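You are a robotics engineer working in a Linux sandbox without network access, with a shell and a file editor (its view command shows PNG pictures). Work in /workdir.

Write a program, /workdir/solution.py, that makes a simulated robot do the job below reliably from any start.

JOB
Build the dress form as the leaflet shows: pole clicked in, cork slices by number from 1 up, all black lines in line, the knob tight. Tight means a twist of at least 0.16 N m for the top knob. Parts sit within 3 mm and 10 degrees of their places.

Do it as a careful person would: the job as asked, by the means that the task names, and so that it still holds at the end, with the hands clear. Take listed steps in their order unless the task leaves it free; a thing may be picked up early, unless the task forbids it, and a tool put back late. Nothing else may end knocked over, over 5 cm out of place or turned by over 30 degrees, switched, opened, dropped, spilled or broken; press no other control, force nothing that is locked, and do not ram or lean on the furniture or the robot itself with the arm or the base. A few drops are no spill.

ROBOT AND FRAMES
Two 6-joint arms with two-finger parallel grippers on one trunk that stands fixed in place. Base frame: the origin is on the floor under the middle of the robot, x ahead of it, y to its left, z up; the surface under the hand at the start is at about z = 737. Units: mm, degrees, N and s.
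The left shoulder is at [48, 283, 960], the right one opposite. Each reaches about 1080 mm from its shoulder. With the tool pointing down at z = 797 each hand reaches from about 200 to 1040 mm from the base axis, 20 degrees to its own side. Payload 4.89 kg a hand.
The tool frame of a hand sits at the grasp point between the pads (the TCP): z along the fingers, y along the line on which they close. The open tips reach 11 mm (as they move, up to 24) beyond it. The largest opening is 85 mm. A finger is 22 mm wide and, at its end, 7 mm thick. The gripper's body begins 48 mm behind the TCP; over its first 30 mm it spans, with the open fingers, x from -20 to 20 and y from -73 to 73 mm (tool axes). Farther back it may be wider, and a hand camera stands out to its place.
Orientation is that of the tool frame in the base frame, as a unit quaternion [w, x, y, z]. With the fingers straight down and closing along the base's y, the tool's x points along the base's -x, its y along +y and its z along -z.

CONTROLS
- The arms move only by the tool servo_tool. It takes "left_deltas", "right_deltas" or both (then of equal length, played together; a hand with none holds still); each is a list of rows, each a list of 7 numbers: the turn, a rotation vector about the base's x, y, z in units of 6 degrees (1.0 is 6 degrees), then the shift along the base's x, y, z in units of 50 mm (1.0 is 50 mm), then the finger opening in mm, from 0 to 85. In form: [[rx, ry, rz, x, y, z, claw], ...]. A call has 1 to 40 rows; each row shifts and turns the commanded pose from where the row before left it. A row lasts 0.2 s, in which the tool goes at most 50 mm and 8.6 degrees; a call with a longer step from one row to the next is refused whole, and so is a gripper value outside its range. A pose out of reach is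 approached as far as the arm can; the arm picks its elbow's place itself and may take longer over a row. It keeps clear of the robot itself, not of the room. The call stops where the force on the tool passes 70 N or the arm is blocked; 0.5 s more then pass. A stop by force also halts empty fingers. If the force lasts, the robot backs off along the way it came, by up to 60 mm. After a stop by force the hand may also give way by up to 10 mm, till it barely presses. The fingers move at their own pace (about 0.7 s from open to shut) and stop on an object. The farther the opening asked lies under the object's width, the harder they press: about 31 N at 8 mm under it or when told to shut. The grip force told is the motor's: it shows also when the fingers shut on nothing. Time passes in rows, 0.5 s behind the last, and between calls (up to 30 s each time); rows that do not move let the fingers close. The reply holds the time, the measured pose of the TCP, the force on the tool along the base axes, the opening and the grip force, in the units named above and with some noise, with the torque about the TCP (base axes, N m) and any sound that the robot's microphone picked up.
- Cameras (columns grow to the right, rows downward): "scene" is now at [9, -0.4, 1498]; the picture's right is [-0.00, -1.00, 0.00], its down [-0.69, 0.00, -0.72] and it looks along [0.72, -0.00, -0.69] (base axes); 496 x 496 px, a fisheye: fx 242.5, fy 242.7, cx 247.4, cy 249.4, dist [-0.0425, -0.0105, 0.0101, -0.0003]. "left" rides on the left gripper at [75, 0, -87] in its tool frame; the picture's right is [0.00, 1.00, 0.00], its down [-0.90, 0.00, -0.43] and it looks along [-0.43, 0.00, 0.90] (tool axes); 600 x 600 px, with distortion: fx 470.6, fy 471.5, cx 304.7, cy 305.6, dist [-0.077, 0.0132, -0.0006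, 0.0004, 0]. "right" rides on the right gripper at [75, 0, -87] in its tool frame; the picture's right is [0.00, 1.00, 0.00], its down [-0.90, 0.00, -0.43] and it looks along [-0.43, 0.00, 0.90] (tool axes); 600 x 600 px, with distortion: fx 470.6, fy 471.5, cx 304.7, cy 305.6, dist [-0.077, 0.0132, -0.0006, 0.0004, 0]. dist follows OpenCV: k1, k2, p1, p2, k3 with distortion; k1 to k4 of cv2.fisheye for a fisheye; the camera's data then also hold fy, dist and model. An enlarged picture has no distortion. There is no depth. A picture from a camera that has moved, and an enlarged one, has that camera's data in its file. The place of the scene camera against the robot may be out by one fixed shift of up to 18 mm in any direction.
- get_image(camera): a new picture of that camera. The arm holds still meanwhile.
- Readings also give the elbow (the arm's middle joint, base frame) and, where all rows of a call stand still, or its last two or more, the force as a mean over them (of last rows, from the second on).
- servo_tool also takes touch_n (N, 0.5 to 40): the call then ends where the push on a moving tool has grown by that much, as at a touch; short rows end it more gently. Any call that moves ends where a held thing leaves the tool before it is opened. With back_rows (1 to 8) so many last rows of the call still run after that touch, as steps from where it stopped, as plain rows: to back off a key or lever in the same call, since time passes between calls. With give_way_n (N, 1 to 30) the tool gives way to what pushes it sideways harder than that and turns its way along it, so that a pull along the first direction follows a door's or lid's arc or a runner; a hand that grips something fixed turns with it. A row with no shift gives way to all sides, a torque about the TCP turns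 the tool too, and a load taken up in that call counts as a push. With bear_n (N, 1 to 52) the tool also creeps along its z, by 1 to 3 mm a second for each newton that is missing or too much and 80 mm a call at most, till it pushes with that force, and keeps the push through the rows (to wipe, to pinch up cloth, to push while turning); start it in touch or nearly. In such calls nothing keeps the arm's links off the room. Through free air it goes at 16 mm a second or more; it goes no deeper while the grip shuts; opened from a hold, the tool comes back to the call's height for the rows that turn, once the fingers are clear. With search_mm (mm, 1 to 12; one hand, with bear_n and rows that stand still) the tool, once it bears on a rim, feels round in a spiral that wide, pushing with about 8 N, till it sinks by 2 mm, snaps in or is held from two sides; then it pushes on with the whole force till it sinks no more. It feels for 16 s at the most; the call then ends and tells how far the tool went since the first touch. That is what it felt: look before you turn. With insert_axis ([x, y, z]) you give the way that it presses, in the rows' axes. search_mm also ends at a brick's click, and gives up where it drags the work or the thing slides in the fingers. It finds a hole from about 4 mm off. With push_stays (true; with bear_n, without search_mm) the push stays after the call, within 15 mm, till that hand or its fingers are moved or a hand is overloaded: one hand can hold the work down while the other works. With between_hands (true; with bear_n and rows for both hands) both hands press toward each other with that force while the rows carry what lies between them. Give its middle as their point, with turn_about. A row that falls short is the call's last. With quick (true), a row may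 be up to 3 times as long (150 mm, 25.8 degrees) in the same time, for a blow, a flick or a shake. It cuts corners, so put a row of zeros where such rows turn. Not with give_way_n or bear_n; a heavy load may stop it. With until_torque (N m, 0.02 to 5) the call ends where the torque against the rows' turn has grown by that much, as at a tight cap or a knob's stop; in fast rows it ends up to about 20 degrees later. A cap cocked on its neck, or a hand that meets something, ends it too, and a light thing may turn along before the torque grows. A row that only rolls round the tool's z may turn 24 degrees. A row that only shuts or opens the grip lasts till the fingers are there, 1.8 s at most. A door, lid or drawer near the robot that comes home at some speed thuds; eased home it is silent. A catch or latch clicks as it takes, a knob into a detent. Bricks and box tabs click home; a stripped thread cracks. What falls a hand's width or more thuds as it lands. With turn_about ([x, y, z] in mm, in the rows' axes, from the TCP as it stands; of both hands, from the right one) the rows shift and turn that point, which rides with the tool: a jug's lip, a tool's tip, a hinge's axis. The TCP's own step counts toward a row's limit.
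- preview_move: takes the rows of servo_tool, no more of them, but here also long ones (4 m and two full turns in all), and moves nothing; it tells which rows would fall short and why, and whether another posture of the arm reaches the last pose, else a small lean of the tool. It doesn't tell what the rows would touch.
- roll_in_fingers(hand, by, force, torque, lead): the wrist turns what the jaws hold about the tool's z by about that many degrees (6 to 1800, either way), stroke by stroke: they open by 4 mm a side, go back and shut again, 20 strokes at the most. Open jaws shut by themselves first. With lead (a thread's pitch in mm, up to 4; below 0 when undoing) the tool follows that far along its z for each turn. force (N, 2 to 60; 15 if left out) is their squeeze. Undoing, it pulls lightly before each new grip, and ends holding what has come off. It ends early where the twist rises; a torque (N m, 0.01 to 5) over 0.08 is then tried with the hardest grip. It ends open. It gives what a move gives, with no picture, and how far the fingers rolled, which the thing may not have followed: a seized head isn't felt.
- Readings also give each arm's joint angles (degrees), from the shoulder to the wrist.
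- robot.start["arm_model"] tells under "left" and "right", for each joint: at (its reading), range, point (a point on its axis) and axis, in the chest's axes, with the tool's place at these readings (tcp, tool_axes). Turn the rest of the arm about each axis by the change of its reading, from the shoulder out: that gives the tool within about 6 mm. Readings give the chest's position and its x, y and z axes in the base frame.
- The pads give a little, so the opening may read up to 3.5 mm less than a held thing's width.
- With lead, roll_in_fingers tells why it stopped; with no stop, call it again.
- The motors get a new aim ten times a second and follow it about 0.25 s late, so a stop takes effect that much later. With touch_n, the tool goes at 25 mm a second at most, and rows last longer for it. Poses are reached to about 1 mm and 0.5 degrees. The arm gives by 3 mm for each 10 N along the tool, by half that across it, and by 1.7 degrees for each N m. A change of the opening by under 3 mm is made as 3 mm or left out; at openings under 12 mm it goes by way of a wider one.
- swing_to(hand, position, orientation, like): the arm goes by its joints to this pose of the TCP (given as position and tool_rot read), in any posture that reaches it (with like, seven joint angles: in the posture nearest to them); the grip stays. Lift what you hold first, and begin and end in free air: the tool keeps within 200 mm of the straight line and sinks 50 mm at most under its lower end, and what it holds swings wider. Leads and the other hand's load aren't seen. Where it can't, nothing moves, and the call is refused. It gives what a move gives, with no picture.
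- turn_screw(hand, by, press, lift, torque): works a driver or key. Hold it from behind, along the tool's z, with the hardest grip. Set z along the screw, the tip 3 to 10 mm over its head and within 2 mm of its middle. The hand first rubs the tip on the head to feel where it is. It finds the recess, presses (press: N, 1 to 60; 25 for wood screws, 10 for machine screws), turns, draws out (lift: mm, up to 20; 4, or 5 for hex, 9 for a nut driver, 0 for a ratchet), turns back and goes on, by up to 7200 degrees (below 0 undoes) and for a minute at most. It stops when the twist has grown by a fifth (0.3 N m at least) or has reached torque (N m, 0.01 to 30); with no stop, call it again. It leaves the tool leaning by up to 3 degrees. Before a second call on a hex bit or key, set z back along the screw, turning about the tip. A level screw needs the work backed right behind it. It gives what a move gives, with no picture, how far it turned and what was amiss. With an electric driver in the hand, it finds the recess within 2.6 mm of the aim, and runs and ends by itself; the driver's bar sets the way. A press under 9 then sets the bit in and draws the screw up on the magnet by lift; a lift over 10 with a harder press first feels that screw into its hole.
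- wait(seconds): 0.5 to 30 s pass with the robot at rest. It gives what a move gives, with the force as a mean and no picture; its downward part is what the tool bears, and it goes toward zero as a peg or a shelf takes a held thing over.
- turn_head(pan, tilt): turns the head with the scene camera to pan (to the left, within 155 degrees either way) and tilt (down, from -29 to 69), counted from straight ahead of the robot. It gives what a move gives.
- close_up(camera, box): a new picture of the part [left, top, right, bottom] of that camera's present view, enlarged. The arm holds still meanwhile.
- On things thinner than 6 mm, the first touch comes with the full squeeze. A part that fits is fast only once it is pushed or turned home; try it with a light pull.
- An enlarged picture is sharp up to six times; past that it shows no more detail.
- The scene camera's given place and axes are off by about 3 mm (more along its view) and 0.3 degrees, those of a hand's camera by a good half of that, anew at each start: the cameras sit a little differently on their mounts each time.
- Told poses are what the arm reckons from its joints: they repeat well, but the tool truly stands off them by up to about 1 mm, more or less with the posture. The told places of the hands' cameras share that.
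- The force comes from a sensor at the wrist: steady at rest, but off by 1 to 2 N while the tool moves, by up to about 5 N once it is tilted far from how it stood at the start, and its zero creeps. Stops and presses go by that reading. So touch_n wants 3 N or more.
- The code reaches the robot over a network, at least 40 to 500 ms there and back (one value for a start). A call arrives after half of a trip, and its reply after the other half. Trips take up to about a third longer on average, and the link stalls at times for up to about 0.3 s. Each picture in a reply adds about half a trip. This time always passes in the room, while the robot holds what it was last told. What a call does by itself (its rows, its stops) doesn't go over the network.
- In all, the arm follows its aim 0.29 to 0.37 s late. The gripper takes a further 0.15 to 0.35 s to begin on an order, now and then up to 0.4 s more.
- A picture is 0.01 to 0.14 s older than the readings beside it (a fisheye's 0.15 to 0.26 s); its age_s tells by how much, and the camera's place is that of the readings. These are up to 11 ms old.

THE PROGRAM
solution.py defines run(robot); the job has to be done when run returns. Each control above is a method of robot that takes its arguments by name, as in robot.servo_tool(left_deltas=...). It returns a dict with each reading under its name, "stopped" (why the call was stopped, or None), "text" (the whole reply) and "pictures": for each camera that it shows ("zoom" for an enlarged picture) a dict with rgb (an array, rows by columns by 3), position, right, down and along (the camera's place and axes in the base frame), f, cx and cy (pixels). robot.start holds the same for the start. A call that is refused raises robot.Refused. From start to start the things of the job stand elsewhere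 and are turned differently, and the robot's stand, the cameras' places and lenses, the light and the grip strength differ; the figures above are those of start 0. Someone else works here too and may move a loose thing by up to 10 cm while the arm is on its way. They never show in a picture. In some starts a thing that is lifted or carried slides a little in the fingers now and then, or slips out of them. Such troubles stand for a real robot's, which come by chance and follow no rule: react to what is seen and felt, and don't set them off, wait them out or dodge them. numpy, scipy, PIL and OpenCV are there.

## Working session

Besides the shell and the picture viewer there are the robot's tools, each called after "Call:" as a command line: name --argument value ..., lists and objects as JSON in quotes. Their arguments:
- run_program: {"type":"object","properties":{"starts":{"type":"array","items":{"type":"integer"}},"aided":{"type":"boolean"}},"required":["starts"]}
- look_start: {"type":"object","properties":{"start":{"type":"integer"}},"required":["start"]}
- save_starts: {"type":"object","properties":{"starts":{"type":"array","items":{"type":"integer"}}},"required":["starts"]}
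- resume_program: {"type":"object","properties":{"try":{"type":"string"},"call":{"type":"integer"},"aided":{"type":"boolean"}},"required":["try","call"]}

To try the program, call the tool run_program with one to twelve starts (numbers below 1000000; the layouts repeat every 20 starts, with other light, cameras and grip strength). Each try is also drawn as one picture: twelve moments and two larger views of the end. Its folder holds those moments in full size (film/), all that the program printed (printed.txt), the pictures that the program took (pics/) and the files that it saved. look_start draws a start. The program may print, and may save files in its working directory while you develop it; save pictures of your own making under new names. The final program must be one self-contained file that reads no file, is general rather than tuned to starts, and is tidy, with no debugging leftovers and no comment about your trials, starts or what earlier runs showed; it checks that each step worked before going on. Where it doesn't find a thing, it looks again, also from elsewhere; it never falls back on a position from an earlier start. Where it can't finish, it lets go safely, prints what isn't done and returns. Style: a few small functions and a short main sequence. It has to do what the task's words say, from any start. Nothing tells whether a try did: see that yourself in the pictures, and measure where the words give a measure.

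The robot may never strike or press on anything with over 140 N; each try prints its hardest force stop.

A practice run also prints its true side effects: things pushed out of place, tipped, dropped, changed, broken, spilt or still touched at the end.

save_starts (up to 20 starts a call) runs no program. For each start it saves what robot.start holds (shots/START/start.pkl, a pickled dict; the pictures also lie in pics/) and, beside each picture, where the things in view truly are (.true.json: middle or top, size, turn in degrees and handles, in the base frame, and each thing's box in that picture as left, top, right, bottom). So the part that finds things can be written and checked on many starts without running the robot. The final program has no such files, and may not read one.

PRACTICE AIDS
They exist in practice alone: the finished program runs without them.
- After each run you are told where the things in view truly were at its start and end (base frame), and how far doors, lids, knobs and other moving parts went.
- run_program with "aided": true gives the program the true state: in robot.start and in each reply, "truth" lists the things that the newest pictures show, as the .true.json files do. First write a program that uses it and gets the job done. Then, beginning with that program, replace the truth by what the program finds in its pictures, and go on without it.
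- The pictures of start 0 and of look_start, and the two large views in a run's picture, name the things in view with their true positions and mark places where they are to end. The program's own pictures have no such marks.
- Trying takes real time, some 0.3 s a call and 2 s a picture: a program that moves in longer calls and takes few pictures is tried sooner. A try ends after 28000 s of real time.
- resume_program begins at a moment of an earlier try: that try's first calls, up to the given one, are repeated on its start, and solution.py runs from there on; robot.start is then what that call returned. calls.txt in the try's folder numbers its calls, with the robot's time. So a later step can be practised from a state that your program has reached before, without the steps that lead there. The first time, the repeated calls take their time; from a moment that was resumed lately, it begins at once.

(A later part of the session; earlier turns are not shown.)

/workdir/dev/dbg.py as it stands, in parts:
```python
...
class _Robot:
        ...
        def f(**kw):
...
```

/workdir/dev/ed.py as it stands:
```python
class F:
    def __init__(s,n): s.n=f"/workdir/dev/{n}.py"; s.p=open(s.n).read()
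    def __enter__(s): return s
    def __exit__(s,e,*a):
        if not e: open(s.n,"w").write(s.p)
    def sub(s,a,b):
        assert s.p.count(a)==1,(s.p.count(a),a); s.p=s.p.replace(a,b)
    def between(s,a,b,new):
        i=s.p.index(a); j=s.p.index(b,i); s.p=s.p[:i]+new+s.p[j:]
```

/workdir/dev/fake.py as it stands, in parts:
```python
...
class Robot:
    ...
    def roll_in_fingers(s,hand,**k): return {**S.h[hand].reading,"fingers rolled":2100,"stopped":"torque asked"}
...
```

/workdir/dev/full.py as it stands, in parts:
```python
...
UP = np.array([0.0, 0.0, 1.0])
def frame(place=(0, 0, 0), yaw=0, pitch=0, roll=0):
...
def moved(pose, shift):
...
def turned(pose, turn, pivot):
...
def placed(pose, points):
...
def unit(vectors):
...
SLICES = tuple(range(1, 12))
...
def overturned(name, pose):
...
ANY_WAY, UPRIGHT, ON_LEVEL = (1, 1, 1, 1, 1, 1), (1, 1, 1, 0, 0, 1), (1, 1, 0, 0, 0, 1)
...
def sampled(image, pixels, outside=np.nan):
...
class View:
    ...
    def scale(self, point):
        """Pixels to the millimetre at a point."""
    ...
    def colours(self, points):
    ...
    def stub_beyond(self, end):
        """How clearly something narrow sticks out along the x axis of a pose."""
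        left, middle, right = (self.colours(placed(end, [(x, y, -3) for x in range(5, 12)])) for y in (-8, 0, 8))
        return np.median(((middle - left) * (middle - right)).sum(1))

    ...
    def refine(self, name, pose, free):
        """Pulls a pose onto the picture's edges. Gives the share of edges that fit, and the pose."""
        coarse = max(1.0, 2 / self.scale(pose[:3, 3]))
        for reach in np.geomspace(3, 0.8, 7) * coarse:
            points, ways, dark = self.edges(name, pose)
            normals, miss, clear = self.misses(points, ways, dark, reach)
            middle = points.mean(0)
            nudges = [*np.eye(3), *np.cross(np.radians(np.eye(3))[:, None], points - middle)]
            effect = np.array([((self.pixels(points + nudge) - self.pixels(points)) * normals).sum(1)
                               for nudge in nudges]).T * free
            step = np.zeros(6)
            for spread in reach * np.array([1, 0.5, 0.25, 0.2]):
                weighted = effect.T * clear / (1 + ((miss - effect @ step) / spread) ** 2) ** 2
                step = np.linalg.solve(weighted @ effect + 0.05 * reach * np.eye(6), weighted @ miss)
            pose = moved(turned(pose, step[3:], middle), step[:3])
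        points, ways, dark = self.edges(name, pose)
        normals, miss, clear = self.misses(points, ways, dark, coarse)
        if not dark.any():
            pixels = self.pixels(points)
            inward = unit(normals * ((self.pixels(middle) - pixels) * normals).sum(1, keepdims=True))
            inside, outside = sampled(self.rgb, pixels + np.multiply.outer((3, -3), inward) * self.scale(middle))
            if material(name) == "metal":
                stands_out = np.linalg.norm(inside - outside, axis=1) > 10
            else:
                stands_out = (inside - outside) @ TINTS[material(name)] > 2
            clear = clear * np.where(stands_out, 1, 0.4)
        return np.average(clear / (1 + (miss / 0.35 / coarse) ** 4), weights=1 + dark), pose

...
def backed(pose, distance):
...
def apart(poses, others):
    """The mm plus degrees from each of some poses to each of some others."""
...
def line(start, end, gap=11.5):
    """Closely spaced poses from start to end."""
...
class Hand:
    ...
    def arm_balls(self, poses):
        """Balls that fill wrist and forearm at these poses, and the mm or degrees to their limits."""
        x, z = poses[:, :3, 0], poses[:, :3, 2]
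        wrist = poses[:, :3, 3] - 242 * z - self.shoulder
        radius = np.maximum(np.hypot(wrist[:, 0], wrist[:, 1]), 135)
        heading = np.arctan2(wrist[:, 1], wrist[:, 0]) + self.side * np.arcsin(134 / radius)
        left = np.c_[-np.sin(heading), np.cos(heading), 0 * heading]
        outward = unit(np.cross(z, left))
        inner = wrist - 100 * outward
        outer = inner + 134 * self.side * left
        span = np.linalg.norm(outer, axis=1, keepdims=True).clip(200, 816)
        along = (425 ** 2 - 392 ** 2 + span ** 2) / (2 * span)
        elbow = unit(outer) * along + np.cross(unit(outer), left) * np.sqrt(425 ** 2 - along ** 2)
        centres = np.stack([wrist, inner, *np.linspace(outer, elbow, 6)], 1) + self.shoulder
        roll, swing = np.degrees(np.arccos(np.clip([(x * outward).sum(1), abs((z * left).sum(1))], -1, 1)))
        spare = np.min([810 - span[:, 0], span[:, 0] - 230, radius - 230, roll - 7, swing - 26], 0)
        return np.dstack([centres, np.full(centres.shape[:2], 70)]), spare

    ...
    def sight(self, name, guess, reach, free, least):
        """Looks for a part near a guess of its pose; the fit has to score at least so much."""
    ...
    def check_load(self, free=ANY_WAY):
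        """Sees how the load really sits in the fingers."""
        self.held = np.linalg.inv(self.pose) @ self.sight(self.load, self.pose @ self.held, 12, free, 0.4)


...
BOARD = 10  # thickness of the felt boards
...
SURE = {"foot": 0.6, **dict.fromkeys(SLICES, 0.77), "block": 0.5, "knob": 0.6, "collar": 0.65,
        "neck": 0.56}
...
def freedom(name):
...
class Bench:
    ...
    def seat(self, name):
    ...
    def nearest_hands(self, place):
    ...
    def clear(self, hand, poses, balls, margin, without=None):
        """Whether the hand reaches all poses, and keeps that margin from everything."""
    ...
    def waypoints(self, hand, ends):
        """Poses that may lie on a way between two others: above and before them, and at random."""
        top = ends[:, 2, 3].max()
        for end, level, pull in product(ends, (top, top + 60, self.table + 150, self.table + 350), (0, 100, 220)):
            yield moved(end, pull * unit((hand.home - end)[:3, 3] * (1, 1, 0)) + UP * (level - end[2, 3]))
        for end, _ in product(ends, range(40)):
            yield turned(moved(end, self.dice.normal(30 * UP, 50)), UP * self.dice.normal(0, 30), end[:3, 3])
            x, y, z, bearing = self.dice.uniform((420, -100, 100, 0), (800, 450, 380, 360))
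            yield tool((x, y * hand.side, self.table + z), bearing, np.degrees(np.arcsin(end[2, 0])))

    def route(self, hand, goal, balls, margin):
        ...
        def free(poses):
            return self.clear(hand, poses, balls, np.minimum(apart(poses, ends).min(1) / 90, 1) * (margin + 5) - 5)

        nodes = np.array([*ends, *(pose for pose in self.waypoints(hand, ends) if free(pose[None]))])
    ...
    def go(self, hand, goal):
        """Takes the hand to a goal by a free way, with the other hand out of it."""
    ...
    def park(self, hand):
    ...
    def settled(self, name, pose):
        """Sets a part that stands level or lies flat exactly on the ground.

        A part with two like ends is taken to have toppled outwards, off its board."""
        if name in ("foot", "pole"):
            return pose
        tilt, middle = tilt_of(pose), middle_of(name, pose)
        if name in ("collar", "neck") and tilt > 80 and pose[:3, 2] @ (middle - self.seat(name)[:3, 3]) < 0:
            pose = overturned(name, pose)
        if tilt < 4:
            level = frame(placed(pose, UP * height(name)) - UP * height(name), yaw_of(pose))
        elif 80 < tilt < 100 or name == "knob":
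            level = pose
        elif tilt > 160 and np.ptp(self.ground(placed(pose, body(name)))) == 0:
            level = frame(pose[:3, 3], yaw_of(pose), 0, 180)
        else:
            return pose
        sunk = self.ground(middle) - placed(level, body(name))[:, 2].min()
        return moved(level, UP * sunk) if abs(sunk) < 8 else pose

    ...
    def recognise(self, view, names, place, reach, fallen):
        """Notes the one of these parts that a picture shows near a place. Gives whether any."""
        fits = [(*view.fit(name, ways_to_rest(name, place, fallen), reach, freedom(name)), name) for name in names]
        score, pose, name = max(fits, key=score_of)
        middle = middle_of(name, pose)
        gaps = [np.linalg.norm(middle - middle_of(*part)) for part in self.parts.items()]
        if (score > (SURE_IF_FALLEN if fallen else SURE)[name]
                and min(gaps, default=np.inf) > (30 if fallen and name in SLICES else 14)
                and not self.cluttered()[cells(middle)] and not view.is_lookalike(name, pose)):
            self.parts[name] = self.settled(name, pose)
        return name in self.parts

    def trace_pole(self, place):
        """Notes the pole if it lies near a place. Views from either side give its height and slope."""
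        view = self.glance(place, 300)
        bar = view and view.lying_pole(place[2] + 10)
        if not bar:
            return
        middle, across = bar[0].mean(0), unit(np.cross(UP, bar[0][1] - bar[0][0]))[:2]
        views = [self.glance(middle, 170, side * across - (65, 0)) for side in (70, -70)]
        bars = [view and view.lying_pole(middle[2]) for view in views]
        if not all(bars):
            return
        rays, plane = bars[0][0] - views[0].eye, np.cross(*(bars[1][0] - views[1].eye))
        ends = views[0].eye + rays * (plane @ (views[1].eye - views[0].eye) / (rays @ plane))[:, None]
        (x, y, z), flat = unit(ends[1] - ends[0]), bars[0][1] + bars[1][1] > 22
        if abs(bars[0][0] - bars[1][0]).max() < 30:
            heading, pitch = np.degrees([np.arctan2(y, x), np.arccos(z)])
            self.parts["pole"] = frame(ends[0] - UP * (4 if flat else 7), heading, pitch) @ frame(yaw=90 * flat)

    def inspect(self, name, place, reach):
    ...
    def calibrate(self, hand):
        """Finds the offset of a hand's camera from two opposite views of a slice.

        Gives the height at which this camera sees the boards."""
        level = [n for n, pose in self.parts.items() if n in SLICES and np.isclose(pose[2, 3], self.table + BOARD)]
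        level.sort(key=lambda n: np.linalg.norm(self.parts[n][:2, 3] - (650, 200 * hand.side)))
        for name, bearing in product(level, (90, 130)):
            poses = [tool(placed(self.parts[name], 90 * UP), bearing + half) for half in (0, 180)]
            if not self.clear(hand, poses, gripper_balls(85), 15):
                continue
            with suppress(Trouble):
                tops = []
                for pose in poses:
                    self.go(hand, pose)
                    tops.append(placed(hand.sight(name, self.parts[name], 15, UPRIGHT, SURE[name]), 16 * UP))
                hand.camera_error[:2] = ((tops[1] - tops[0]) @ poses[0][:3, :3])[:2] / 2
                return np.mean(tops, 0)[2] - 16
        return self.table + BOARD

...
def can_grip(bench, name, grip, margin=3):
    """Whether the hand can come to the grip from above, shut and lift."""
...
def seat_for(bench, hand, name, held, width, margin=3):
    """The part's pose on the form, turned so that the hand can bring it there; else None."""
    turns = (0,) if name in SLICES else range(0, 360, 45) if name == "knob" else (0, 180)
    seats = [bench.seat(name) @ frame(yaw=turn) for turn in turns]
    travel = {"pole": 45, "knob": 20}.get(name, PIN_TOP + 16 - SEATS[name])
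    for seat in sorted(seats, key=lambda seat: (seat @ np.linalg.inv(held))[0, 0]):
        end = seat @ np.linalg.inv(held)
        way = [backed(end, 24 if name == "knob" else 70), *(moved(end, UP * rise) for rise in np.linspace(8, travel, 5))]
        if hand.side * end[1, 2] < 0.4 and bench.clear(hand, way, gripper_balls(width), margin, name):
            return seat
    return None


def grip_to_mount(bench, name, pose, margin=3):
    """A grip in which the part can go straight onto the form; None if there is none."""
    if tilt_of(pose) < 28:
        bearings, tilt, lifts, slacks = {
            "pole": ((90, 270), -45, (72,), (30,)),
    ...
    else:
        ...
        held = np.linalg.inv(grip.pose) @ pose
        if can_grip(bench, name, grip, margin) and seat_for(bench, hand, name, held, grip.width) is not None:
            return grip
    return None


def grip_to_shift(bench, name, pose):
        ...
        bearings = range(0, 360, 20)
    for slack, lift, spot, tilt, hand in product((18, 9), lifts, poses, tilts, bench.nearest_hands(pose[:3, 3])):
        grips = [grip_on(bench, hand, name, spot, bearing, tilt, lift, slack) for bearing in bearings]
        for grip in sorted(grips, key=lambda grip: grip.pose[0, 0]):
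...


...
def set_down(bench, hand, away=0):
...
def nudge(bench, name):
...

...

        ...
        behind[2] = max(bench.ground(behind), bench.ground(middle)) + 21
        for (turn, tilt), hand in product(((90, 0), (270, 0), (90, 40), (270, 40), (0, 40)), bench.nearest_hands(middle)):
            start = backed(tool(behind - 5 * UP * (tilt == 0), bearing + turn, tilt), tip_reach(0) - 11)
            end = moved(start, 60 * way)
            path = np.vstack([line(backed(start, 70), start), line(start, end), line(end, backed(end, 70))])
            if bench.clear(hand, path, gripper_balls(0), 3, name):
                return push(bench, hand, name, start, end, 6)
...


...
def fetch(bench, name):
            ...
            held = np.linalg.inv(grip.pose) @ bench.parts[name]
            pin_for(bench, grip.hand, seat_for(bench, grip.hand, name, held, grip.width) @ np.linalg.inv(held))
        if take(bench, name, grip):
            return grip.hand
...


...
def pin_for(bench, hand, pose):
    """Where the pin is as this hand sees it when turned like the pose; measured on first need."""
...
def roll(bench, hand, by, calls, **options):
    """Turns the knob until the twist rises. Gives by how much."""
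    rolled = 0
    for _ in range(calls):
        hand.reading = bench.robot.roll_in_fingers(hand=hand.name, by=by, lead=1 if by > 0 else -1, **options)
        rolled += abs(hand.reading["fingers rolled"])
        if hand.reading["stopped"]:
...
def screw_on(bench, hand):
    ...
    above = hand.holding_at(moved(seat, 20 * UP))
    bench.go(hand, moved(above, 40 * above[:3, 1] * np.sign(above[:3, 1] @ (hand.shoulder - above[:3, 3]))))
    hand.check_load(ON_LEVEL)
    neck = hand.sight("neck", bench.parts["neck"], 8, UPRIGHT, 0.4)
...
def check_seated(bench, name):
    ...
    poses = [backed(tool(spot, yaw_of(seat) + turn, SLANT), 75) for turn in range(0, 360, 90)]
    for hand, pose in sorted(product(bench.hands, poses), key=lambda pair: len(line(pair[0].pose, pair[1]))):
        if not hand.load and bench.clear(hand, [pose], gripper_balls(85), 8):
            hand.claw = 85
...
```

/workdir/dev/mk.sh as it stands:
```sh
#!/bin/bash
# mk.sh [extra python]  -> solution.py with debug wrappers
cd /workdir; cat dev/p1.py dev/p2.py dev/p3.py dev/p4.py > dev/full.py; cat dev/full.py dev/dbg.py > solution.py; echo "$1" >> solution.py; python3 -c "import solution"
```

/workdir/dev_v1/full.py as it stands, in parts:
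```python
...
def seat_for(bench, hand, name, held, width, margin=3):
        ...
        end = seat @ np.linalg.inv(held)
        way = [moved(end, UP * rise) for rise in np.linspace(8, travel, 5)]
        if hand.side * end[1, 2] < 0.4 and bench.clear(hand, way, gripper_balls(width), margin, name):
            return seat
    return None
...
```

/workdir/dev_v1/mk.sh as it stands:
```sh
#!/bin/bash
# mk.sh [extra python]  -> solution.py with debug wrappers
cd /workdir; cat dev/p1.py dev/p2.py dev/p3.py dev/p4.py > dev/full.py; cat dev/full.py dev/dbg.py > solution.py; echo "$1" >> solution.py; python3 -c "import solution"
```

```bash
cd /workdir; rm -rf dev_v3; mkdir dev_v3; cp dev/p[1-4].py dev_v3/; cd dev; cat > /tmp/e.py <<'EOF'
from ed import F
with F("p1") as f:
    f.sub('''        left, middle, right = (self.colours(placed(end, [(x, y, -3) for x in range(5, 12)])) for y in (-8, 0, 8))
''','''        strips = [[(x, y, -3) for x in range(5, 12)] for y in (-8, 0, 8)]
        left, middle, right = (self.colours(placed(end, strip)) for strip in strips)
''')
    f.sub('''            inside, outside = sampled(self.rgb, pixels + np.multiply.outer((3, -3), inward) * self.scale(middle))
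''','''            probes = pixels + np.multiply.outer((3, -3), inward) * self.scale(middle)
            inside, outside = sampled(self.rgb, probes)
''')
with F("p2") as f:
    f.sub('''        roll, swing = np.degrees(np.arccos(np.clip([(x * outward).sum(1), abs((z * left).sum(1))], -1, 1)))
''','''        cosines = (x * outward).sum(1), abs((z * left).sum(1))
        roll, swing = np.degrees(np.arccos(np.clip(cosines, -1, 1)))
''')
    f.sub('''        self.held = np.linalg.inv(self.pose) @ self.sight(self.load, self.pose @ self.held, 12, free, 0.4)
''','''        seen = self.sight(self.load, self.pose @ self.held, 12, free, 0.4)
        self.held = np.linalg.inv(self.pose) @ seen
''')
with F("p3") as f:
    f.between('''        for end, level, pull in product(ends''','''            x, y, z, bearing = self.dice''','''        levels = top, top + 60, self.table + 150, self.table + 350
        for end, level, pull in product(ends, levels, (0, 100, 220)):
            homeward = unit((hand.home - end)[:3, 3] * (1, 1, 0))
            yield moved(end, pull * homeward + UP * (level - end[2, 3]))
        for end, _ in product(ends, range(40)):
            nearby = moved(end, self.dice.normal(30 * UP, 50))
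            yield turned(nearby, UP * self.dice.normal(0, 30), end[:3, 3])
''')
    f.sub('''            return self.clear(hand, poses, balls, np.minimum(apart(poses, ends).min(1) / 90, 1) * (margin + 5) - 5)
''','''            margins = np.interp(apart(poses, ends).min(1), (0, 90), (-5, margin))
            return self.clear(hand, poses, balls, margins)
''')
    f.sub('''        if name in ("collar", "neck") and tilt > 80 and pose[:3, 2] @ (middle - self.seat(name)[:3, 3]) < 0:
            pose = overturned(name, pose)
''','''        if name in ("collar", "neck") and tilt > 80 and "foot" in self.parts:
            if pose[:3, 2] @ (middle - self.parts["foot"][:3, 3]) < 0:
                pose = overturned(name, pose)
''')
    f.sub('''freedom(name)), name) for name in names]''','''freedom(name)), name)
                for name in names]''')
    f.sub('''            self.parts["pole"] = frame(ends[0] - UP * (4 if flat else 7), heading, pitch) @ frame(yaw=90 * flat)
''','''            lower_end = ends[0] - UP * (4 if flat else 7)
            self.parts["pole"] = frame(lower_end, heading, pitch) @ frame(yaw=90 * flat)
''')
    f.sub('''        level = [n for n, pose in self.parts.items() if n in SLICES and np.isclose(pose[2, 3], self.table + BOARD)]
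''','''        level = [name for name, pose in self.parts.items()
                 if name in SLICES and np.isclose(pose[2, 3], self.table + BOARD)]
''')
    f.sub('''                    tops.append(placed(hand.sight(name, self.parts[name], 15, UPRIGHT, SURE[name]), 16 * UP))
''','''                    seen = hand.sight(name, self.parts[name], 15, UPRIGHT, SURE[name])
                    tops.append(placed(seen, 16 * UP))
''')
with F("p4") as f:
    f.sub('''        way = [backed(end, 24 if name == "knob" else 70), *(moved(end, UP * rise) for rise in np.linspace(8, travel, 5))]
''','''        way = [moved(end, UP * rise) for rise in np.linspace(8, travel, 5)]
        way.append(backed(end, 24 if name == "knob" else 70))
''')
    f.sub('''        if can_grip(bench, name, grip, margin) and seat_for(bench, hand, name, held, grip.width) is not None:
''','''        if (can_grip(bench, name, grip, margin)
                and seat_for(bench, hand, name, held, grip.width) is not None):
''')
    f.sub('''    for slack, lift, spot, tilt, hand in product((18, 9), lifts, poses, tilts, bench.nearest_hands(pose[:3, 3])):
''','''    hands = bench.nearest_hands(pose[:3, 3])
    for slack, lift, spot, tilt, hand in product((18, 9), lifts, poses, tilts, hands):
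''')
    f.sub('''        for (turn, tilt), hand in product(((90, 0), (270, 0), (90, 40), (270, 40), (0, 40)), bench.nearest_hands(middle)):
''','''        stances = (90, 0), (270, 0), (90, 40), (270, 40), (0, 40)
        for (turn, tilt), hand in product(stances, bench.nearest_hands(middle)):
''')
    f.sub('''            path = np.vstack([line(backed(start, 70), start), line(start, end), line(end, backed(end, 70))])
''','''            legs = pairwise([backed(start, 70), start, end, backed(end, 70)])
            path = np.vstack([line(*leg) for leg in legs])
''')
    f.sub('''            pin_for(bench, grip.hand, seat_for(bench, grip.hand, name, held, grip.width) @ np.linalg.inv(held))
''','''            seat = seat_for(bench, grip.hand, name, held, grip.width)
            pin_for(bench, grip.hand, seat @ np.linalg.inv(held))
''')
    f.sub('''    rolled = 0
    for _ in range(calls):
        hand.reading = bench.robot.roll_in_fingers(hand=hand.name, by=by, lead=1 if by > 0 else -1, **options)
''','''    rolled, lead = 0, 1 if by > 0 else -1
    for _ in range(calls):
        hand.reading = bench.robot.roll_in_fingers(hand=hand.name, by=by, lead=lead, **options)
''')
    f.sub('''    bench.go(hand, moved(above, 40 * above[:3, 1] * np.sign(above[:3, 1] @ (hand.shoulder - above[:3, 3]))))
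''','''    aside = above[:3, 1] * np.sign(above[:3, 1] @ (hand.shoulder - above[:3, 3]))
    bench.go(hand, moved(above, 40 * aside))
''')
    f.sub('''    for hand, pose in sorted(product(bench.hands, poses), key=lambda pair: len(line(pair[0].pose, pair[1]))):
''','''    choices = product(bench.hands, poses)
    for hand, pose in sorted(choices, key=lambda pair: len(line(pair[0].pose, pair[1]))):
''')
    f.sub('''        with suppress(Trouble):
            if hand.load:
                set_down(bench, hand)
            bench.park(hand)
''','''        for _ in range(2):
            with suppress(Trouble, bench.robot.Refused):
                if hand.load:
                    set_down(bench, hand)
                bench.park(hand)
''')
EOF
PYTHONPATH=. python3 /tmp/e.py; cd ..; dev/mk.sh; awk 'length>105' dev/full.py | wc -l; timeout 300 python3 dev/fake.py "[0,3,21,29]" v
```

```text
0
0 ok 21s rows 1452 takes 16 
3 ok 18s rows 1679 takes 17 
21 ok 45s rows 2326 takes 22 slip pole (90, 90); moved 4; slip 11 (0,); slip 11 (180,)
29 ok 23s rows 2219 takes 22 slip pole (90, 0); slip pole (90, 90); push 2; moved knob
4 of 4
```

Call:
run_program --starts '[40,41,42,43,44,45,46,47,48,49,50,51]'

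```text
start 40: the program ran to its end; ended at 911 s after 358 calls; force stops 0; side effects: none; picture: runs/021_start40/film.png
truly, at the start (base frame, mm): form foot middle [753.0, -29.0, 766.0], turned -82.0 degrees; wooden collar middle [685.0, 342.0, 774.0], turned -61.0 degrees; cork slice middle [732.0, -191.0, 764.0], turned -82.0 degrees; cork slice middle [823.0, 260.0, 764.0], turned -96.0 degrees; cork slice middle [569.0, -346.0, 763.0], turned 132.0 degrees; cork slice middle [564.0, 75.0, 764.0], turned -148.0 degrees; cork slice middle [568.0, 318.0, 764.0], turned 106.0 degrees; cork slice middle [621.0, -149.0, 764.0], turned -62.0 degrees; cork slice middle [731.0, -323.0, 764.0], turned -96.0 degrees; cork slice middle [682.0, 109.0, 764.0], turned 162.0 degrees; cork slice middle [832.0, -188.0, 764.0], turned -78.0 degrees; cork slice middle [692.0, 258.0, 764.0], turned 25.0 degrees; cork slice middle [825.0, 129.0, 764.0], turned -82.0 degrees; neck piece middle [695.0, 442.0, 757.0], turned -31.0 degrees; flat pole middle [847.0, -377.0, 890.0], turned -88.0 degrees; top knob middle [683.0, -419.0, 768.0], turned -88.0 degrees
truly, at the end (base frame, mm): form foot middle [753.0, -29.0, 766.0], turned -83.0 degrees; wooden collar middle [753.0, -30.0, 804.0], turned 97.0 degrees; cork slice middle [756.0, -29.0, 830.0], turned -83.0 degrees; cork slice middle [755.0, -30.0, 846.0], turned -83.0 degrees; cork slice middle [755.0, -30.0, 861.0], turned -84.0 degrees; cork slice middle [753.0, -30.0, 877.0], turned -84.0 degrees; cork slice middle [752.0, -30.0, 893.0], turned -84.0 degrees; cork slice middle [752.0, -29.0, 909.0], turned -83.0 degrees; cork slice middle [749.0, -30.0, 925.0], turned -84.0 degrees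; cork slice middle [748.0, -30.0, 941.0], turned -83.0 degrees; cork slice middle [748.0, -30.0, 957.0], turned -83.0 degrees; cork slice middle [751.0, -30.0, 973.0], turned -83.0 degrees; cork slice middle [753.0, -30.0, 989.0], turned -83.0 degrees; neck piece middle [753.0, -30.0, 1008.0], turned -84.0 degrees; top knob middle [753.0, -29.0, 1033.0], turned -72.0 degrees

start 41: the program ran to its end; ended at 933 s after 348 calls; force stops 0; side effects: none; picture: runs/021_start41/film.png
truly, at the start (base frame, mm): form foot middle [612.0, -109.0, 768.0], turned -100.0 degrees; wooden collar middle [668.0, 252.0, 776.0], turned -61.0 degrees; cork slice middle [622.0, -264.0, 766.0], turned -87.0 degrees; cork slice middle [791.0, 241.0, 766.0], turned -22.0 degrees; cork slice middle [447.0, -378.0, 764.0], turned 27.0 degrees; cork slice middle [543.0, 52.0, 766.0], turned -39.0 degrees; cork slice middle [489.0, 202.0, 766.0], turned 172.0 degrees; cork slice middle [461.0, -241.0, 766.0], turned -34.0 degrees; cork slice middle [626.0, -381.0, 766.0], turned 170.0 degrees; cork slice middle [633.0, 51.0, 766.0], turned -90.0 degrees; cork slice middle [723.0, -271.0, 766.0], turned -83.0 degrees; cork slice middle [656.0, 157.0, 766.0], turned 17.0 degrees; cork slice middle [746.0, 45.0, 766.0], turned -87.0 degrees; neck piece middle [573.0, 363.0, 759.0], turned -145.0 degrees; flat pole middle [720.0, -460.0, 892.0], turned -93.0 degrees; top knob middle [565.0, -452.0, 769.0], turned -47.0 degrees
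truly, at the end (base frame, mm): form foot middle [612.0, -108.0, 768.0], turned -100.0 degrees; wooden collar middle [612.0, -109.0, 805.0], turned 80.0 degrees; cork slice middle [614.0, -109.0, 831.0], turned -100.0 degrees; cork slice middle [614.0, -109.0, 847.0], turned -99.0 degrees; cork slice middle [614.0, -109.0, 863.0], turned -99.0 degrees; cork slice middle [612.0, -108.0, 879.0], turned -99.0 degrees; cork slice middle [611.0, -108.0, 895.0], turned -99.0 degrees; cork slice middle [610.0, -108.0, 911.0], turned -100.0 degrees; cork slice middle [608.0, -108.0, 927.0], turned -100.0 degrees; cork slice middle [607.0, -107.0, 943.0], turned -100.0 degrees; cork slice middle [607.0, -107.0, 959.0], turned -100.0 degrees; cork slice middle [610.0, -108.0, 975.0], turned -100.0 degrees; cork slice middle [612.0, -109.0, 991.0], turned -100.0 degrees; neck piece middle [612.0, -108.0, 1010.0], turned 80.0 degrees; top knob middle [612.0, -108.0, 1035.0], turned -56.0 degrees

start 42: the program ran to its end; ended at 971 s after 402 calls; force stops 0; side effects: none; picture: runs/021_start42/film.png
truly, at the start (base frame, mm): form foot middle [684.0, 19.0, 755.0], turned -102.0 degrees; wooden collar middle [793.0, 407.0, 763.0], turned -101.0 degrees; cork slice middle [701.0, -136.0, 753.0], turned -88.0 degrees; cork slice middle [838.0, 303.0, 753.0], turned -102.0 degrees; cork slice middle [548.0, -240.0, 753.0], turned -49.0 degrees; cork slice middle [612.0, 186.0, 753.0], turned -84.0 degrees; cork slice middle [588.0, 427.0, 753.0], turned -18.0 degrees; cork slice middle [575.0, -111.0, 753.0], turned -170.0 degrees; cork slice middle [671.0, -269.0, 753.0], turned 81.0 degrees; cork slice middle [714.0, 179.0, 753.0], turned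 -91.0 degrees; cork slice middle [801.0, -144.0, 753.0], turned -84.0 degrees; cork slice middle [634.0, 302.0, 753.0], turned -86.0 degrees; cork slice middle [827.0, 172.0, 753.0], turned -88.0 degrees; neck piece middle [657.0, 491.0, 746.0], turned 62.0 degrees; flat pole middle [796.0, -333.0, 879.0], turned -94.0 degrees; top knob middle [628.0, -358.0, 756.0], turned -94.0 degrees
truly, at the end (base frame, mm): form foot middle [685.0, 19.0, 755.0], turned -102.0 degrees; wooden collar middle [685.0, 19.0, 793.0], turned 77.0 degrees; cork slice middle [687.0, 18.0, 818.0], turned -102.0 degrees; cork slice middle [687.0, 18.0, 834.0], turned -102.0 degrees; cork slice middle [687.0, 18.0, 850.0], turned -103.0 degrees; cork slice middle [685.0, 19.0, 866.0], turned -103.0 degrees; cork slice middle [684.0, 19.0, 882.0], turned -103.0 degrees; cork slice middle [683.0, 19.0, 898.0], turned -102.0 degrees; cork slice middle [681.0, 20.0, 914.0], turned -102.0 degrees; cork slice middle [680.0, 20.0, 930.0], turned -103.0 degrees; cork slice middle [680.0, 20.0, 946.0], turned -103.0 degrees; cork slice middle [683.0, 19.0, 962.0], turned -102.0 degrees; cork slice middle [685.0, 19.0, 978.0], turned -103.0 degrees; neck piece middle [685.0, 19.0, 997.0], turned -103.0 degrees; top knob middle [685.0, 19.0, 1022.0], turned -164.0 degrees
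Trouble with slice 4: it slipped out of the fingers.
Trouble with slice 7: it slipped out of the fingers.

start 43: the program ran to its end; ended at 1020 s after 388 calls; force stops 0; side effects: none; picture: runs/021_start43/film.png
truly, at the start (base frame, mm): form foot middle [794.0, -80.0, 753.0], turned -96.0 degrees; wooden collar middle [816.0, 385.0, 751.0], turned 18.0 degrees; cork slice middle [770.0, -243.0, 751.0], turned -87.0 degrees; cork slice middle [911.0, 282.0, 751.0], turned 58.0 degrees; cork slice middle [610.0, -361.0, 751.0], turned -10.0 degrees; cork slice middle [620.0, 49.0, 751.0], turned -39.0 degrees; cork slice middle [629.0, 279.0, 751.0], turned 99.0 degrees; cork slice middle [638.0, -212.0, 751.0], turned 63.0 degrees; cork slice middle [712.0, -384.0, 751.0], turned 100.0 degrees; cork slice middle [765.0, 73.0, 751.0], turned -90.0 degrees; cork slice middle [871.0, -250.0, 751.0], turned -83.0 degrees; cork slice middle [775.0, 205.0, 751.0], turned -98.0 degrees; cork slice middle [878.0, 67.0, 751.0], turned -87.0 degrees; neck piece middle [671.0, 349.0, 744.0], turned 90.0 degrees; flat pole middle [868.0, -439.0, 877.0], turned -93.0 degrees; top knob middle [682.0, -468.0, 755.0], turned 29.0 degrees
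truly, at the end (base frame, mm): form foot middle [794.0, -80.0, 753.0], turned -96.0 degrees; wooden collar middle [794.0, -81.0, 791.0], turned 83.0 degrees; cork slice middle [797.0, -81.0, 817.0], turned -96.0 degrees; cork slice middle [797.0, -81.0, 833.0], turned -96.0 degrees; cork slice middle [796.0, -81.0, 849.0], turned -96.0 degrees; cork slice middle [795.0, -81.0, 865.0], turned -96.0 degrees; cork slice middle [793.0, -81.0, 880.0], turned -95.0 degrees; cork slice middle [792.0, -80.0, 896.0], turned -95.0 degrees; cork slice middle [790.0, -80.0, 912.0], turned -96.0 degrees; cork slice middle [790.0, -80.0, 928.0], turned -96.0 degrees; cork slice middle [790.0, -80.0, 944.0], turned -96.0 degrees; cork slice middle [792.0, -80.0, 960.0], turned -96.0 degrees; cork slice middle [794.0, -80.0, 976.0], turned -96.0 degrees; neck piece middle [794.0, -80.0, 995.0], turned -97.0 degrees; top knob middle [794.0, -80.0, 1020.0], turned 24.0 degrees

start 44: the program ran to its end; ended at 1263 s after 582 calls; force stops 0; side effects: none; picture: runs/021_start44/film.png
truly, at the start (base frame, mm): form foot middle [767.0, -7.0, 769.0], turned -89.0 degrees; wooden collar middle [651.0, 431.0, 767.0], turned 120.0 degrees; cork slice middle [809.0, -154.0, 767.0], turned -80.0 degrees; cork slice middle [884.0, 301.0, 767.0], turned -94.0 degrees; cork slice middle [647.0, -270.0, 765.0], turned -79.0 degrees; cork slice middle [616.0, 134.0, 764.0], turned -107.0 degrees; cork slice middle [629.0, 314.0, 767.0], turned -177.0 degrees; cork slice middle [658.0, -146.0, 767.0], turned 125.0 degrees; cork slice middle [846.0, -247.0, 767.0], turned 177.0 degrees; cork slice middle [765.0, 150.0, 767.0], turned -116.0 degrees; cork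 slice middle [910.0, -147.0, 767.0], turned -76.0 degrees; cork slice middle [772.0, 293.0, 767.0], turned -91.0 degrees; cork slice middle [892.0, 169.0, 767.0], turned -80.0 degrees; neck piece middle [647.0, 380.0, 770.0], turned 4.0 degrees; flat pole middle [932.0, -335.0, 893.0], turned -86.0 degrees; top knob middle [768.0, -383.0, 771.0], turned -86.0 degrees
truly, at the end (base frame, mm): form foot middle [767.0, -7.0, 769.0], turned -89.0 degrees; wooden collar middle [767.0, -7.0, 807.0], turned 91.0 degrees; cork slice middle [769.0, -7.0, 833.0], turned -89.0 degrees; cork slice middle [770.0, -7.0, 848.0], turned -89.0 degrees; cork slice middle [769.0, -7.0, 864.0], turned -89.0 degrees; cork slice middle [768.0, -7.0, 880.0], turned -89.0 degrees; cork slice middle [766.0, -7.0, 896.0], turned -89.0 degrees; cork slice middle [766.0, -7.0, 912.0], turned -89.0 degrees; cork slice middle [764.0, -7.0, 928.0], turned -89.0 degrees; cork slice middle [762.0, -7.0, 944.0], turned -89.0 degrees; cork slice middle [762.0, -7.0, 960.0], turned -89.0 degrees; cork slice middle [765.0, -7.0, 976.0], turned -89.0 degrees; cork slice middle [767.0, -8.0, 992.0], turned -89.0 degrees; neck piece middle [766.0, -7.0, 1011.0], turned 92.0 degrees; flat pole middle [767.0, -7.0, 901.0], turned -89.0 degrees; top knob middle [984.0, -120.0, 762.0], turned 173.0 degrees
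Trouble with the knob: it slipped out of the fingers.
Stopped because the knob is nowhere to be seen. Not on the form: the knob.

start 45: the program ran to its end; ended at 1045 s after 367 calls; force stops 0; side effects: none; picture: runs/021_start45/film.png
truly, at the start (base frame, mm): form foot middle [769.0, 48.0, 767.0], turned -85.0 degrees; wooden collar middle [721.0, 497.0, 765.0], turned 121.0 degrees; cork slice middle [781.0, -101.0, 765.0], turned -83.0 degrees; cork slice middle [883.0, 410.0, 765.0], turned 45.0 degrees; cork slice middle [628.0, -250.0, 765.0], turned 88.0 degrees; cork slice middle [625.0, 171.0, 765.0], turned -94.0 degrees; cork slice middle [629.0, 274.0, 765.0], turned 10.0 degrees; cork slice middle [631.0, -91.0, 765.0], turned -24.0 degrees; cork slice middle [778.0, -217.0, 765.0], turned -137.0 degrees; cork slice middle [756.0, 214.0, 765.0], turned -87.0 degrees; cork slice middle [882.0, -101.0, 765.0], turned -79.0 degrees; cork slice middle [758.0, 346.0, 765.0], turned -95.0 degrees; cork slice middle [869.0, 215.0, 765.0], turned -84.0 degrees; neck piece middle [794.0, 469.0, 768.0], turned -136.0 degrees; flat pole middle [891.0, -290.0, 892.0], turned -89.0 degrees; top knob middle [696.0, -265.0, 769.0], turned -118.0 degrees
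truly, at the end (base frame, mm): form foot middle [769.0, 48.0, 767.0], turned -85.0 degrees; wooden collar middle [769.0, 48.0, 805.0], turned -85.0 degrees; cork slice middle [771.0, 48.0, 831.0], turned -85.0 degrees; cork slice middle [771.0, 48.0, 847.0], turned -84.0 degrees; cork slice middle [771.0, 48.0, 863.0], turned -85.0 degrees; cork slice middle [769.0, 48.0, 879.0], turned -84.0 degrees; cork slice middle [768.0, 48.0, 895.0], turned -84.0 degrees; cork slice middle [768.0, 47.0, 911.0], turned -85.0 degrees; cork slice middle [765.0, 47.0, 927.0], turned -84.0 degrees; cork slice middle [764.0, 48.0, 942.0], turned -84.0 degrees; cork slice middle [764.0, 47.0, 958.0], turned -84.0 degrees; cork slice middle [766.0, 47.0, 974.0], turned -85.0 degrees; cork slice middle [769.0, 48.0, 990.0], turned -84.0 degrees; neck piece middle [769.0, 48.0, 1009.0], turned 96.0 degrees; top knob middle [769.0, 48.0, 1035.0], turned 163.0 degrees
Trouble with slice 1: slice 1 is not where it was expected.

start 46: the program ran to its end; ended at 1187 s after 577 calls; force stops 0; side effects: df knob on the floor; picture: runs/021_start46/film.png
truly, at the start (base frame, mm): form foot middle [765.0, 9.0, 764.0], turned -91.0 degrees; wooden collar middle [827.0, 410.0, 772.0], turned -24.0 degrees; cork slice middle [733.0, -143.0, 762.0], turned -90.0 degrees; cork slice middle [936.0, 366.0, 762.0], turned 32.0 degrees; cork slice middle [574.0, -261.0, 762.0], turned 44.0 degrees; cork slice middle [653.0, 166.0, 762.0], turned 26.0 degrees; cork slice middle [674.0, 280.0, 762.0], turned -50.0 degrees; cork slice middle [622.0, -133.0, 762.0], turned -90.0 degrees; cork slice middle [715.0, -274.0, 762.0], turned -104.0 degrees; cork slice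 middle [757.0, 171.0, 762.0], turned -93.0 degrees; cork slice middle [834.0, -154.0, 762.0], turned -86.0 degrees; cork slice middle [773.0, 303.0, 762.0], turned -101.0 degrees; cork slice middle [870.0, 160.0, 762.0], turned -90.0 degrees; neck piece middle [809.0, 463.0, 755.0], turned 81.0 degrees; flat pole middle [823.0, -344.0, 888.0], turned -96.0 degrees; top knob middle [661.0, -344.0, 765.0], turned 21.0 degrees
truly, at the end (base frame, mm): form foot middle [765.0, 9.0, 764.0], turned -91.0 degrees; wooden collar middle [765.0, 8.0, 802.0], turned -91.0 degrees; cork slice middle [767.0, 9.0, 827.0], turned -90.0 degrees; cork slice middle [767.0, 8.0, 843.0], turned -91.0 degrees; cork slice middle [767.0, 9.0, 859.0], turned -91.0 degrees; cork slice middle [766.0, 8.0, 875.0], turned -91.0 degrees; cork slice middle [764.0, 9.0, 891.0], turned -91.0 degrees; cork slice middle [763.0, 8.0, 907.0], turned -91.0 degrees; cork slice middle [761.0, 9.0, 923.0], turned -90.0 degrees; cork slice middle [760.0, 9.0, 939.0], turned -90.0 degrees; cork slice middle [760.0, 9.0, 955.0], turned -91.0 degrees; cork slice middle [763.0, 8.0, 971.0], turned -90.0 degrees; cork slice middle [765.0, 9.0, 987.0], turned -91.0 degrees; neck piece middle [765.0, 9.0, 1006.0], turned -91.0 degrees; flat pole middle [765.0, 9.0, 896.0], turned -91.0 degrees; top knob middle [136.0, -541.0, 17.0], turned 161.0 degrees
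Trouble with slice 3: it slipped out of the fingers.
Trouble with the knob: it slipped out of the fingers.
Trouble with the knob: it slipped out of the fingers.
Stopped because the knob is nowhere to be seen. Not on the form: the knob.

start 47: the program ran to its end; ended at 856 s after 337 calls; force stops 0; side effects: none; picture: runs/021_start47/film.png
truly, at the start (base frame, mm): form foot middle [801.0, -68.0, 769.0], turned -99.0 degrees; wooden collar middle [670.0, 340.0, 777.0], turned 28.0 degrees; cork slice middle [762.0, -228.0, 767.0], turned -88.0 degrees; cork slice middle [928.0, 283.0, 767.0], turned -27.0 degrees; cork slice middle [581.0, -338.0, 765.0], turned -47.0 degrees; cork slice middle [665.0, 60.0, 767.0], turned 167.0 degrees; cork slice middle [673.0, 208.0, 767.0], turned -66.0 degrees; cork slice middle [650.0, -221.0, 767.0], turned -88.0 degrees; cork slice middle [745.0, -378.0, 767.0], turned -64.0 degrees; cork slice middle [776.0, 87.0, 767.0], turned -91.0 degrees; cork slice middle [863.0, -236.0, 767.0], turned -84.0 degrees; cork slice middle [789.0, 206.0, 767.0], turned 172.0 degrees; cork slice middle [889.0, 79.0, 767.0], turned -88.0 degrees; neck piece middle [747.0, 269.0, 770.0], turned 95.0 degrees; flat pole middle [857.0, -426.0, 893.0], turned -94.0 degrees; top knob middle [689.0, -450.0, 771.0], turned -94.0 degrees
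truly, at the end (base frame, mm): form foot middle [801.0, -68.0, 769.0], turned -99.0 degrees; wooden collar middle [801.0, -68.0, 807.0], turned -100.0 degrees; cork slice middle [803.0, -68.0, 833.0], turned -100.0 degrees; cork slice middle [803.0, -68.0, 849.0], turned -99.0 degrees; cork slice middle [803.0, -68.0, 865.0], turned -99.0 degrees; cork slice middle [802.0, -67.0, 880.0], turned -99.0 degrees; cork slice middle [800.0, -68.0, 896.0], turned -99.0 degrees; cork slice middle [799.0, -68.0, 912.0], turned -100.0 degrees; cork slice middle [797.0, -67.0, 928.0], turned -99.0 degrees; cork slice middle [796.0, -67.0, 944.0], turned -100.0 degrees; cork slice middle [796.0, -67.0, 960.0], turned -99.0 degrees; cork slice middle [799.0, -67.0, 976.0], turned -100.0 degrees; cork slice middle [801.0, -68.0, 992.0], turned -100.0 degrees; neck piece middle [801.0, -68.0, 1011.0], turned 81.0 degrees; top knob middle [801.0, -68.0, 1036.0], turned -104.0 degrees

start 48: the program ran to its end; ended at 1133 s after 417 calls; force stops 0; side effects: none; picture: runs/021_start48/film.png
truly, at the start (base frame, mm): form foot middle [732.0, -103.0, 757.0], turned -100.0 degrees; wooden collar middle [741.0, 366.0, 755.0], turned -33.0 degrees; cork slice middle [718.0, -244.0, 755.0], turned -35.0 degrees; cork slice middle [913.0, 235.0, 755.0], turned -84.0 degrees; cork slice middle [543.0, -332.0, 752.0], turned -82.0 degrees; cork slice middle [622.0, 1.0, 755.0], turned 89.0 degrees; cork slice middle [611.0, 206.0, 755.0], turned 55.0 degrees; cork slice middle [582.0, -211.0, 755.0], turned 103.0 degrees; cork slice middle [724.0, -426.0, 755.0], turned 68.0 degrees; cork slice middle [748.0, 48.0, 755.0], turned -93.0 degrees; cork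 slice middle [824.0, -277.0, 755.0], turned -86.0 degrees; cork slice middle [730.0, 172.0, 755.0], turned 9.0 degrees; cork slice middle [861.0, 37.0, 755.0], turned -90.0 degrees; neck piece middle [714.0, 338.0, 750.0], turned 1.0 degrees; flat pole middle [813.0, -466.0, 881.0], turned -96.0 degrees; top knob middle [644.0, -486.0, 759.0], turned -96.0 degrees
truly, at the end (base frame, mm): form foot middle [732.0, -103.0, 757.0], turned -100.0 degrees; wooden collar middle [732.0, -103.0, 795.0], turned 80.0 degrees; cork slice middle [734.0, -103.0, 821.0], turned -100.0 degrees; cork slice middle [734.0, -103.0, 837.0], turned -100.0 degrees; cork slice middle [734.0, -103.0, 853.0], turned -100.0 degrees; cork slice middle [732.0, -103.0, 868.0], turned -100.0 degrees; cork slice middle [731.0, -102.0, 884.0], turned -100.0 degrees; cork slice middle [730.0, -103.0, 900.0], turned -100.0 degrees; cork slice middle [728.0, -102.0, 916.0], turned -100.0 degrees; cork slice middle [727.0, -102.0, 932.0], turned -100.0 degrees; cork slice middle [727.0, -102.0, 948.0], turned -100.0 degrees; cork slice middle [729.0, -102.0, 964.0], turned -100.0 degrees; cork slice middle [732.0, -102.0, 980.0], turned -100.0 degrees; neck piece middle [731.0, -102.0, 999.0], turned -100.0 degrees; top knob middle [732.0, -103.0, 1024.0], turned -106.0 degrees
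Trouble with slice 2: it slipped out of the fingers.

start 49: the program ran to its end; ended at 1036 s after 412 calls; force stops 0; side effects: none; picture: runs/021_start49/film.png
truly, at the start (base frame, mm): form foot middle [670.0, 45.0, 763.0], turned -96.0 degrees; wooden collar middle [785.0, 416.0, 771.0], turned 171.0 degrees; cork slice middle [636.0, -116.0, 761.0], turned -90.0 degrees; cork slice middle [846.0, 370.0, 760.0], turned -97.0 degrees; cork slice middle [483.0, -199.0, 761.0], turned 68.0 degrees; cork slice middle [537.0, 168.0, 761.0], turned -140.0 degrees; cork slice middle [540.0, 398.0, 761.0], turned 32.0 degrees; cork slice middle [462.0, -91.0, 758.0], turned -22.0 degrees; cork slice middle [590.0, -267.0, 761.0], turned -148.0 degrees; cork slice middle [660.0, 199.0, 761.0], turned -93.0 degrees; cork slice middle [736.0, -127.0, 761.0], turned -86.0 degrees; cork slice middle [690.0, 321.0, 761.0], turned 176.0 degrees; cork slice middle [773.0, 188.0, 761.0], turned -90.0 degrees; neck piece middle [703.0, 388.0, 764.0], turned -141.0 degrees; flat pole middle [725.0, -316.0, 887.0], turned -96.0 degrees; top knob middle [556.0, -335.0, 765.0], turned -96.0 degrees
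truly, at the end (base frame, mm): form foot middle [670.0, 45.0, 763.0], turned -96.0 degrees; wooden collar middle [671.0, 45.0, 801.0], turned 84.0 degrees; cork slice middle [673.0, 45.0, 827.0], turned -96.0 degrees; cork slice middle [673.0, 45.0, 843.0], turned -96.0 degrees; cork slice middle [673.0, 44.0, 859.0], turned -96.0 degrees; cork slice middle [672.0, 45.0, 874.0], turned -96.0 degrees; cork slice middle [670.0, 45.0, 890.0], turned -96.0 degrees; cork slice middle [669.0, 45.0, 906.0], turned -96.0 degrees; cork slice middle [667.0, 45.0, 922.0], turned -96.0 degrees; cork slice middle [666.0, 46.0, 938.0], turned -96.0 degrees; cork slice middle [666.0, 45.0, 954.0], turned -96.0 degrees; cork slice middle [668.0, 45.0, 970.0], turned -96.0 degrees; cork slice middle [670.0, 45.0, 986.0], turned -96.0 degrees; neck piece middle [670.0, 45.0, 1005.0], turned 84.0 degrees; top knob middle [670.0, 45.0, 1030.0], turned -102.0 degrees
Trouble with slice 3: it slipped out of the fingers.

start 50: the program ran to its end; ended at 1137 s after 415 calls; force stops 0; side effects: none; picture: runs/021_start50/film.png
truly, at the start (base frame, mm): form foot middle [580.0, -62.0, 753.0], turned -12.0 degrees; wooden collar middle [536.0, 410.0, 751.0], turned 83.0 degrees; cork slice middle [622.0, -218.0, 751.0], turned -83.0 degrees; cork slice middle [750.0, 296.0, 751.0], turned 127.0 degrees; cork slice middle [481.0, -379.0, 751.0], turned -126.0 degrees; cork slice middle [474.0, 64.0, 751.0], turned -88.0 degrees; cork slice middle [442.0, 200.0, 749.0], turned -71.0 degrees; cork slice middle [533.0, -208.0, 751.0], turned -48.0 degrees; cork slice middle [639.0, -337.0, 751.0], turned -57.0 degrees; cork slice middle [607.0, 97.0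, 751.0], turned -86.0 degrees; cork slice middle [723.0, -217.0, 751.0], turned -79.0 degrees; cork slice middle [578.0, 231.0, 751.0], turned -81.0 degrees; cork slice middle [720.0, 100.0, 751.0], turned -83.0 degrees; neck piece middle [620.0, 379.0, 744.0], turned -10.0 degrees; flat pole middle [735.0, -406.0, 877.0], turned -89.0 degrees; top knob middle [587.0, -447.0, 754.0], turned -22.0 degrees
truly, at the end (base frame, mm): form foot middle [580.0, -62.0, 753.0], turned -12.0 degrees; wooden collar middle [580.0, -62.0, 790.0], turned -12.0 degrees; cork slice middle [581.0, -60.0, 816.0], turned -13.0 degrees; cork slice middle [580.0, -60.0, 832.0], turned -12.0 degrees; cork slice middle [580.0, -60.0, 848.0], turned -12.0 degrees; cork slice middle [580.0, -62.0, 864.0], turned -12.0 degrees; cork slice middle [580.0, -63.0, 880.0], turned -12.0 degrees; cork slice middle [580.0, -64.0, 896.0], turned -12.0 degrees; cork slice middle [579.0, -66.0, 912.0], turned -12.0 degrees; cork slice middle [579.0, -67.0, 928.0], turned -12.0 degrees; cork slice middle [579.0, -67.0, 944.0], turned -12.0 degrees; cork slice middle [580.0, -64.0, 960.0], turned -12.0 degrees; cork slice middle [580.0, -62.0, 976.0], turned -12.0 degrees; neck piece middle [580.0, -62.0, 995.0], turned 167.0 degrees; top knob middle [580.0, -62.0, 1020.0], turned -30.0 degrees
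Trouble with slice 1: it slipped out of the fingers.

start 51: the program ran to its end; ended at 910 s after 388 calls; force stops 0; side effects: none; picture: runs/021_start51/film.png
truly, at the start (base frame, mm): form foot middle [665.0, 69.0, 761.0], turned -93.0 degrees; wooden collar middle [602.0, 474.0, 769.0], turned 3.0 degrees; cork slice middle [688.0, -85.0, 759.0], turned -80.0 degrees; cork slice middle [835.0, 407.0, 756.0], turned -41.0 degrees; cork slice middle [588.0, -223.0, 759.0], turned -83.0 degrees; cork slice middle [569.0, 191.0, 759.0], turned -171.0 degrees; cork slice middle [543.0, 303.0, 759.0], turned -26.0 degrees; cork slice middle [525.0, -48.0, 759.0], turned -68.0 degrees; cork slice middle [738.0, -236.0, 759.0], turned 54.0 degrees; cork slice middle [675.0, 211.0, 759.0], turned -40.0 degrees; cork slice middle [789.0, -80.0, 759.0], turned -76.0 degrees; cork slice middle [646.0, 369.0, 759.0], turned -127.0 degrees; cork slice middle [774.0, 237.0, 759.0], turned -80.0 degrees; neck piece middle [558.0, 522.0, 752.0], turned -118.0 degrees; flat pole middle [808.0, -268.0, 885.0], turned -86.0 degrees; top knob middle [653.0, -267.0, 763.0], turned -65.0 degrees
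truly, at the end (base frame, mm): form foot middle [665.0, 69.0, 761.0], turned -93.0 degrees; wooden collar middle [666.0, 69.0, 799.0], turned 86.0 degrees; cork slice middle [667.0, 69.0, 825.0], turned -94.0 degrees; cork slice middle [668.0, 69.0, 841.0], turned -94.0 degrees; cork slice middle [668.0, 69.0, 857.0], turned -93.0 degrees; cork slice middle [666.0, 69.0, 872.0], turned -93.0 degrees; cork slice middle [665.0, 69.0, 888.0], turned -93.0 degrees; cork slice middle [663.0, 69.0, 904.0], turned -93.0 degrees; cork slice middle [661.0, 69.0, 920.0], turned -93.0 degrees; cork slice middle [661.0, 70.0, 936.0], turned -94.0 degrees; cork slice middle [660.0, 70.0, 952.0], turned -93.0 degrees; cork slice middle [663.0, 70.0, 968.0], turned -93.0 degrees; cork slice middle [665.0, 69.0, 984.0], turned -93.0 degrees; neck piece middle [665.0, 69.0, 1003.0], turned 87.0 degrees; top knob middle [665.0, 69.0, 1028.0], turned -68.0 degrees
Trouble with slice 8: it slipped out of the fingers.
```

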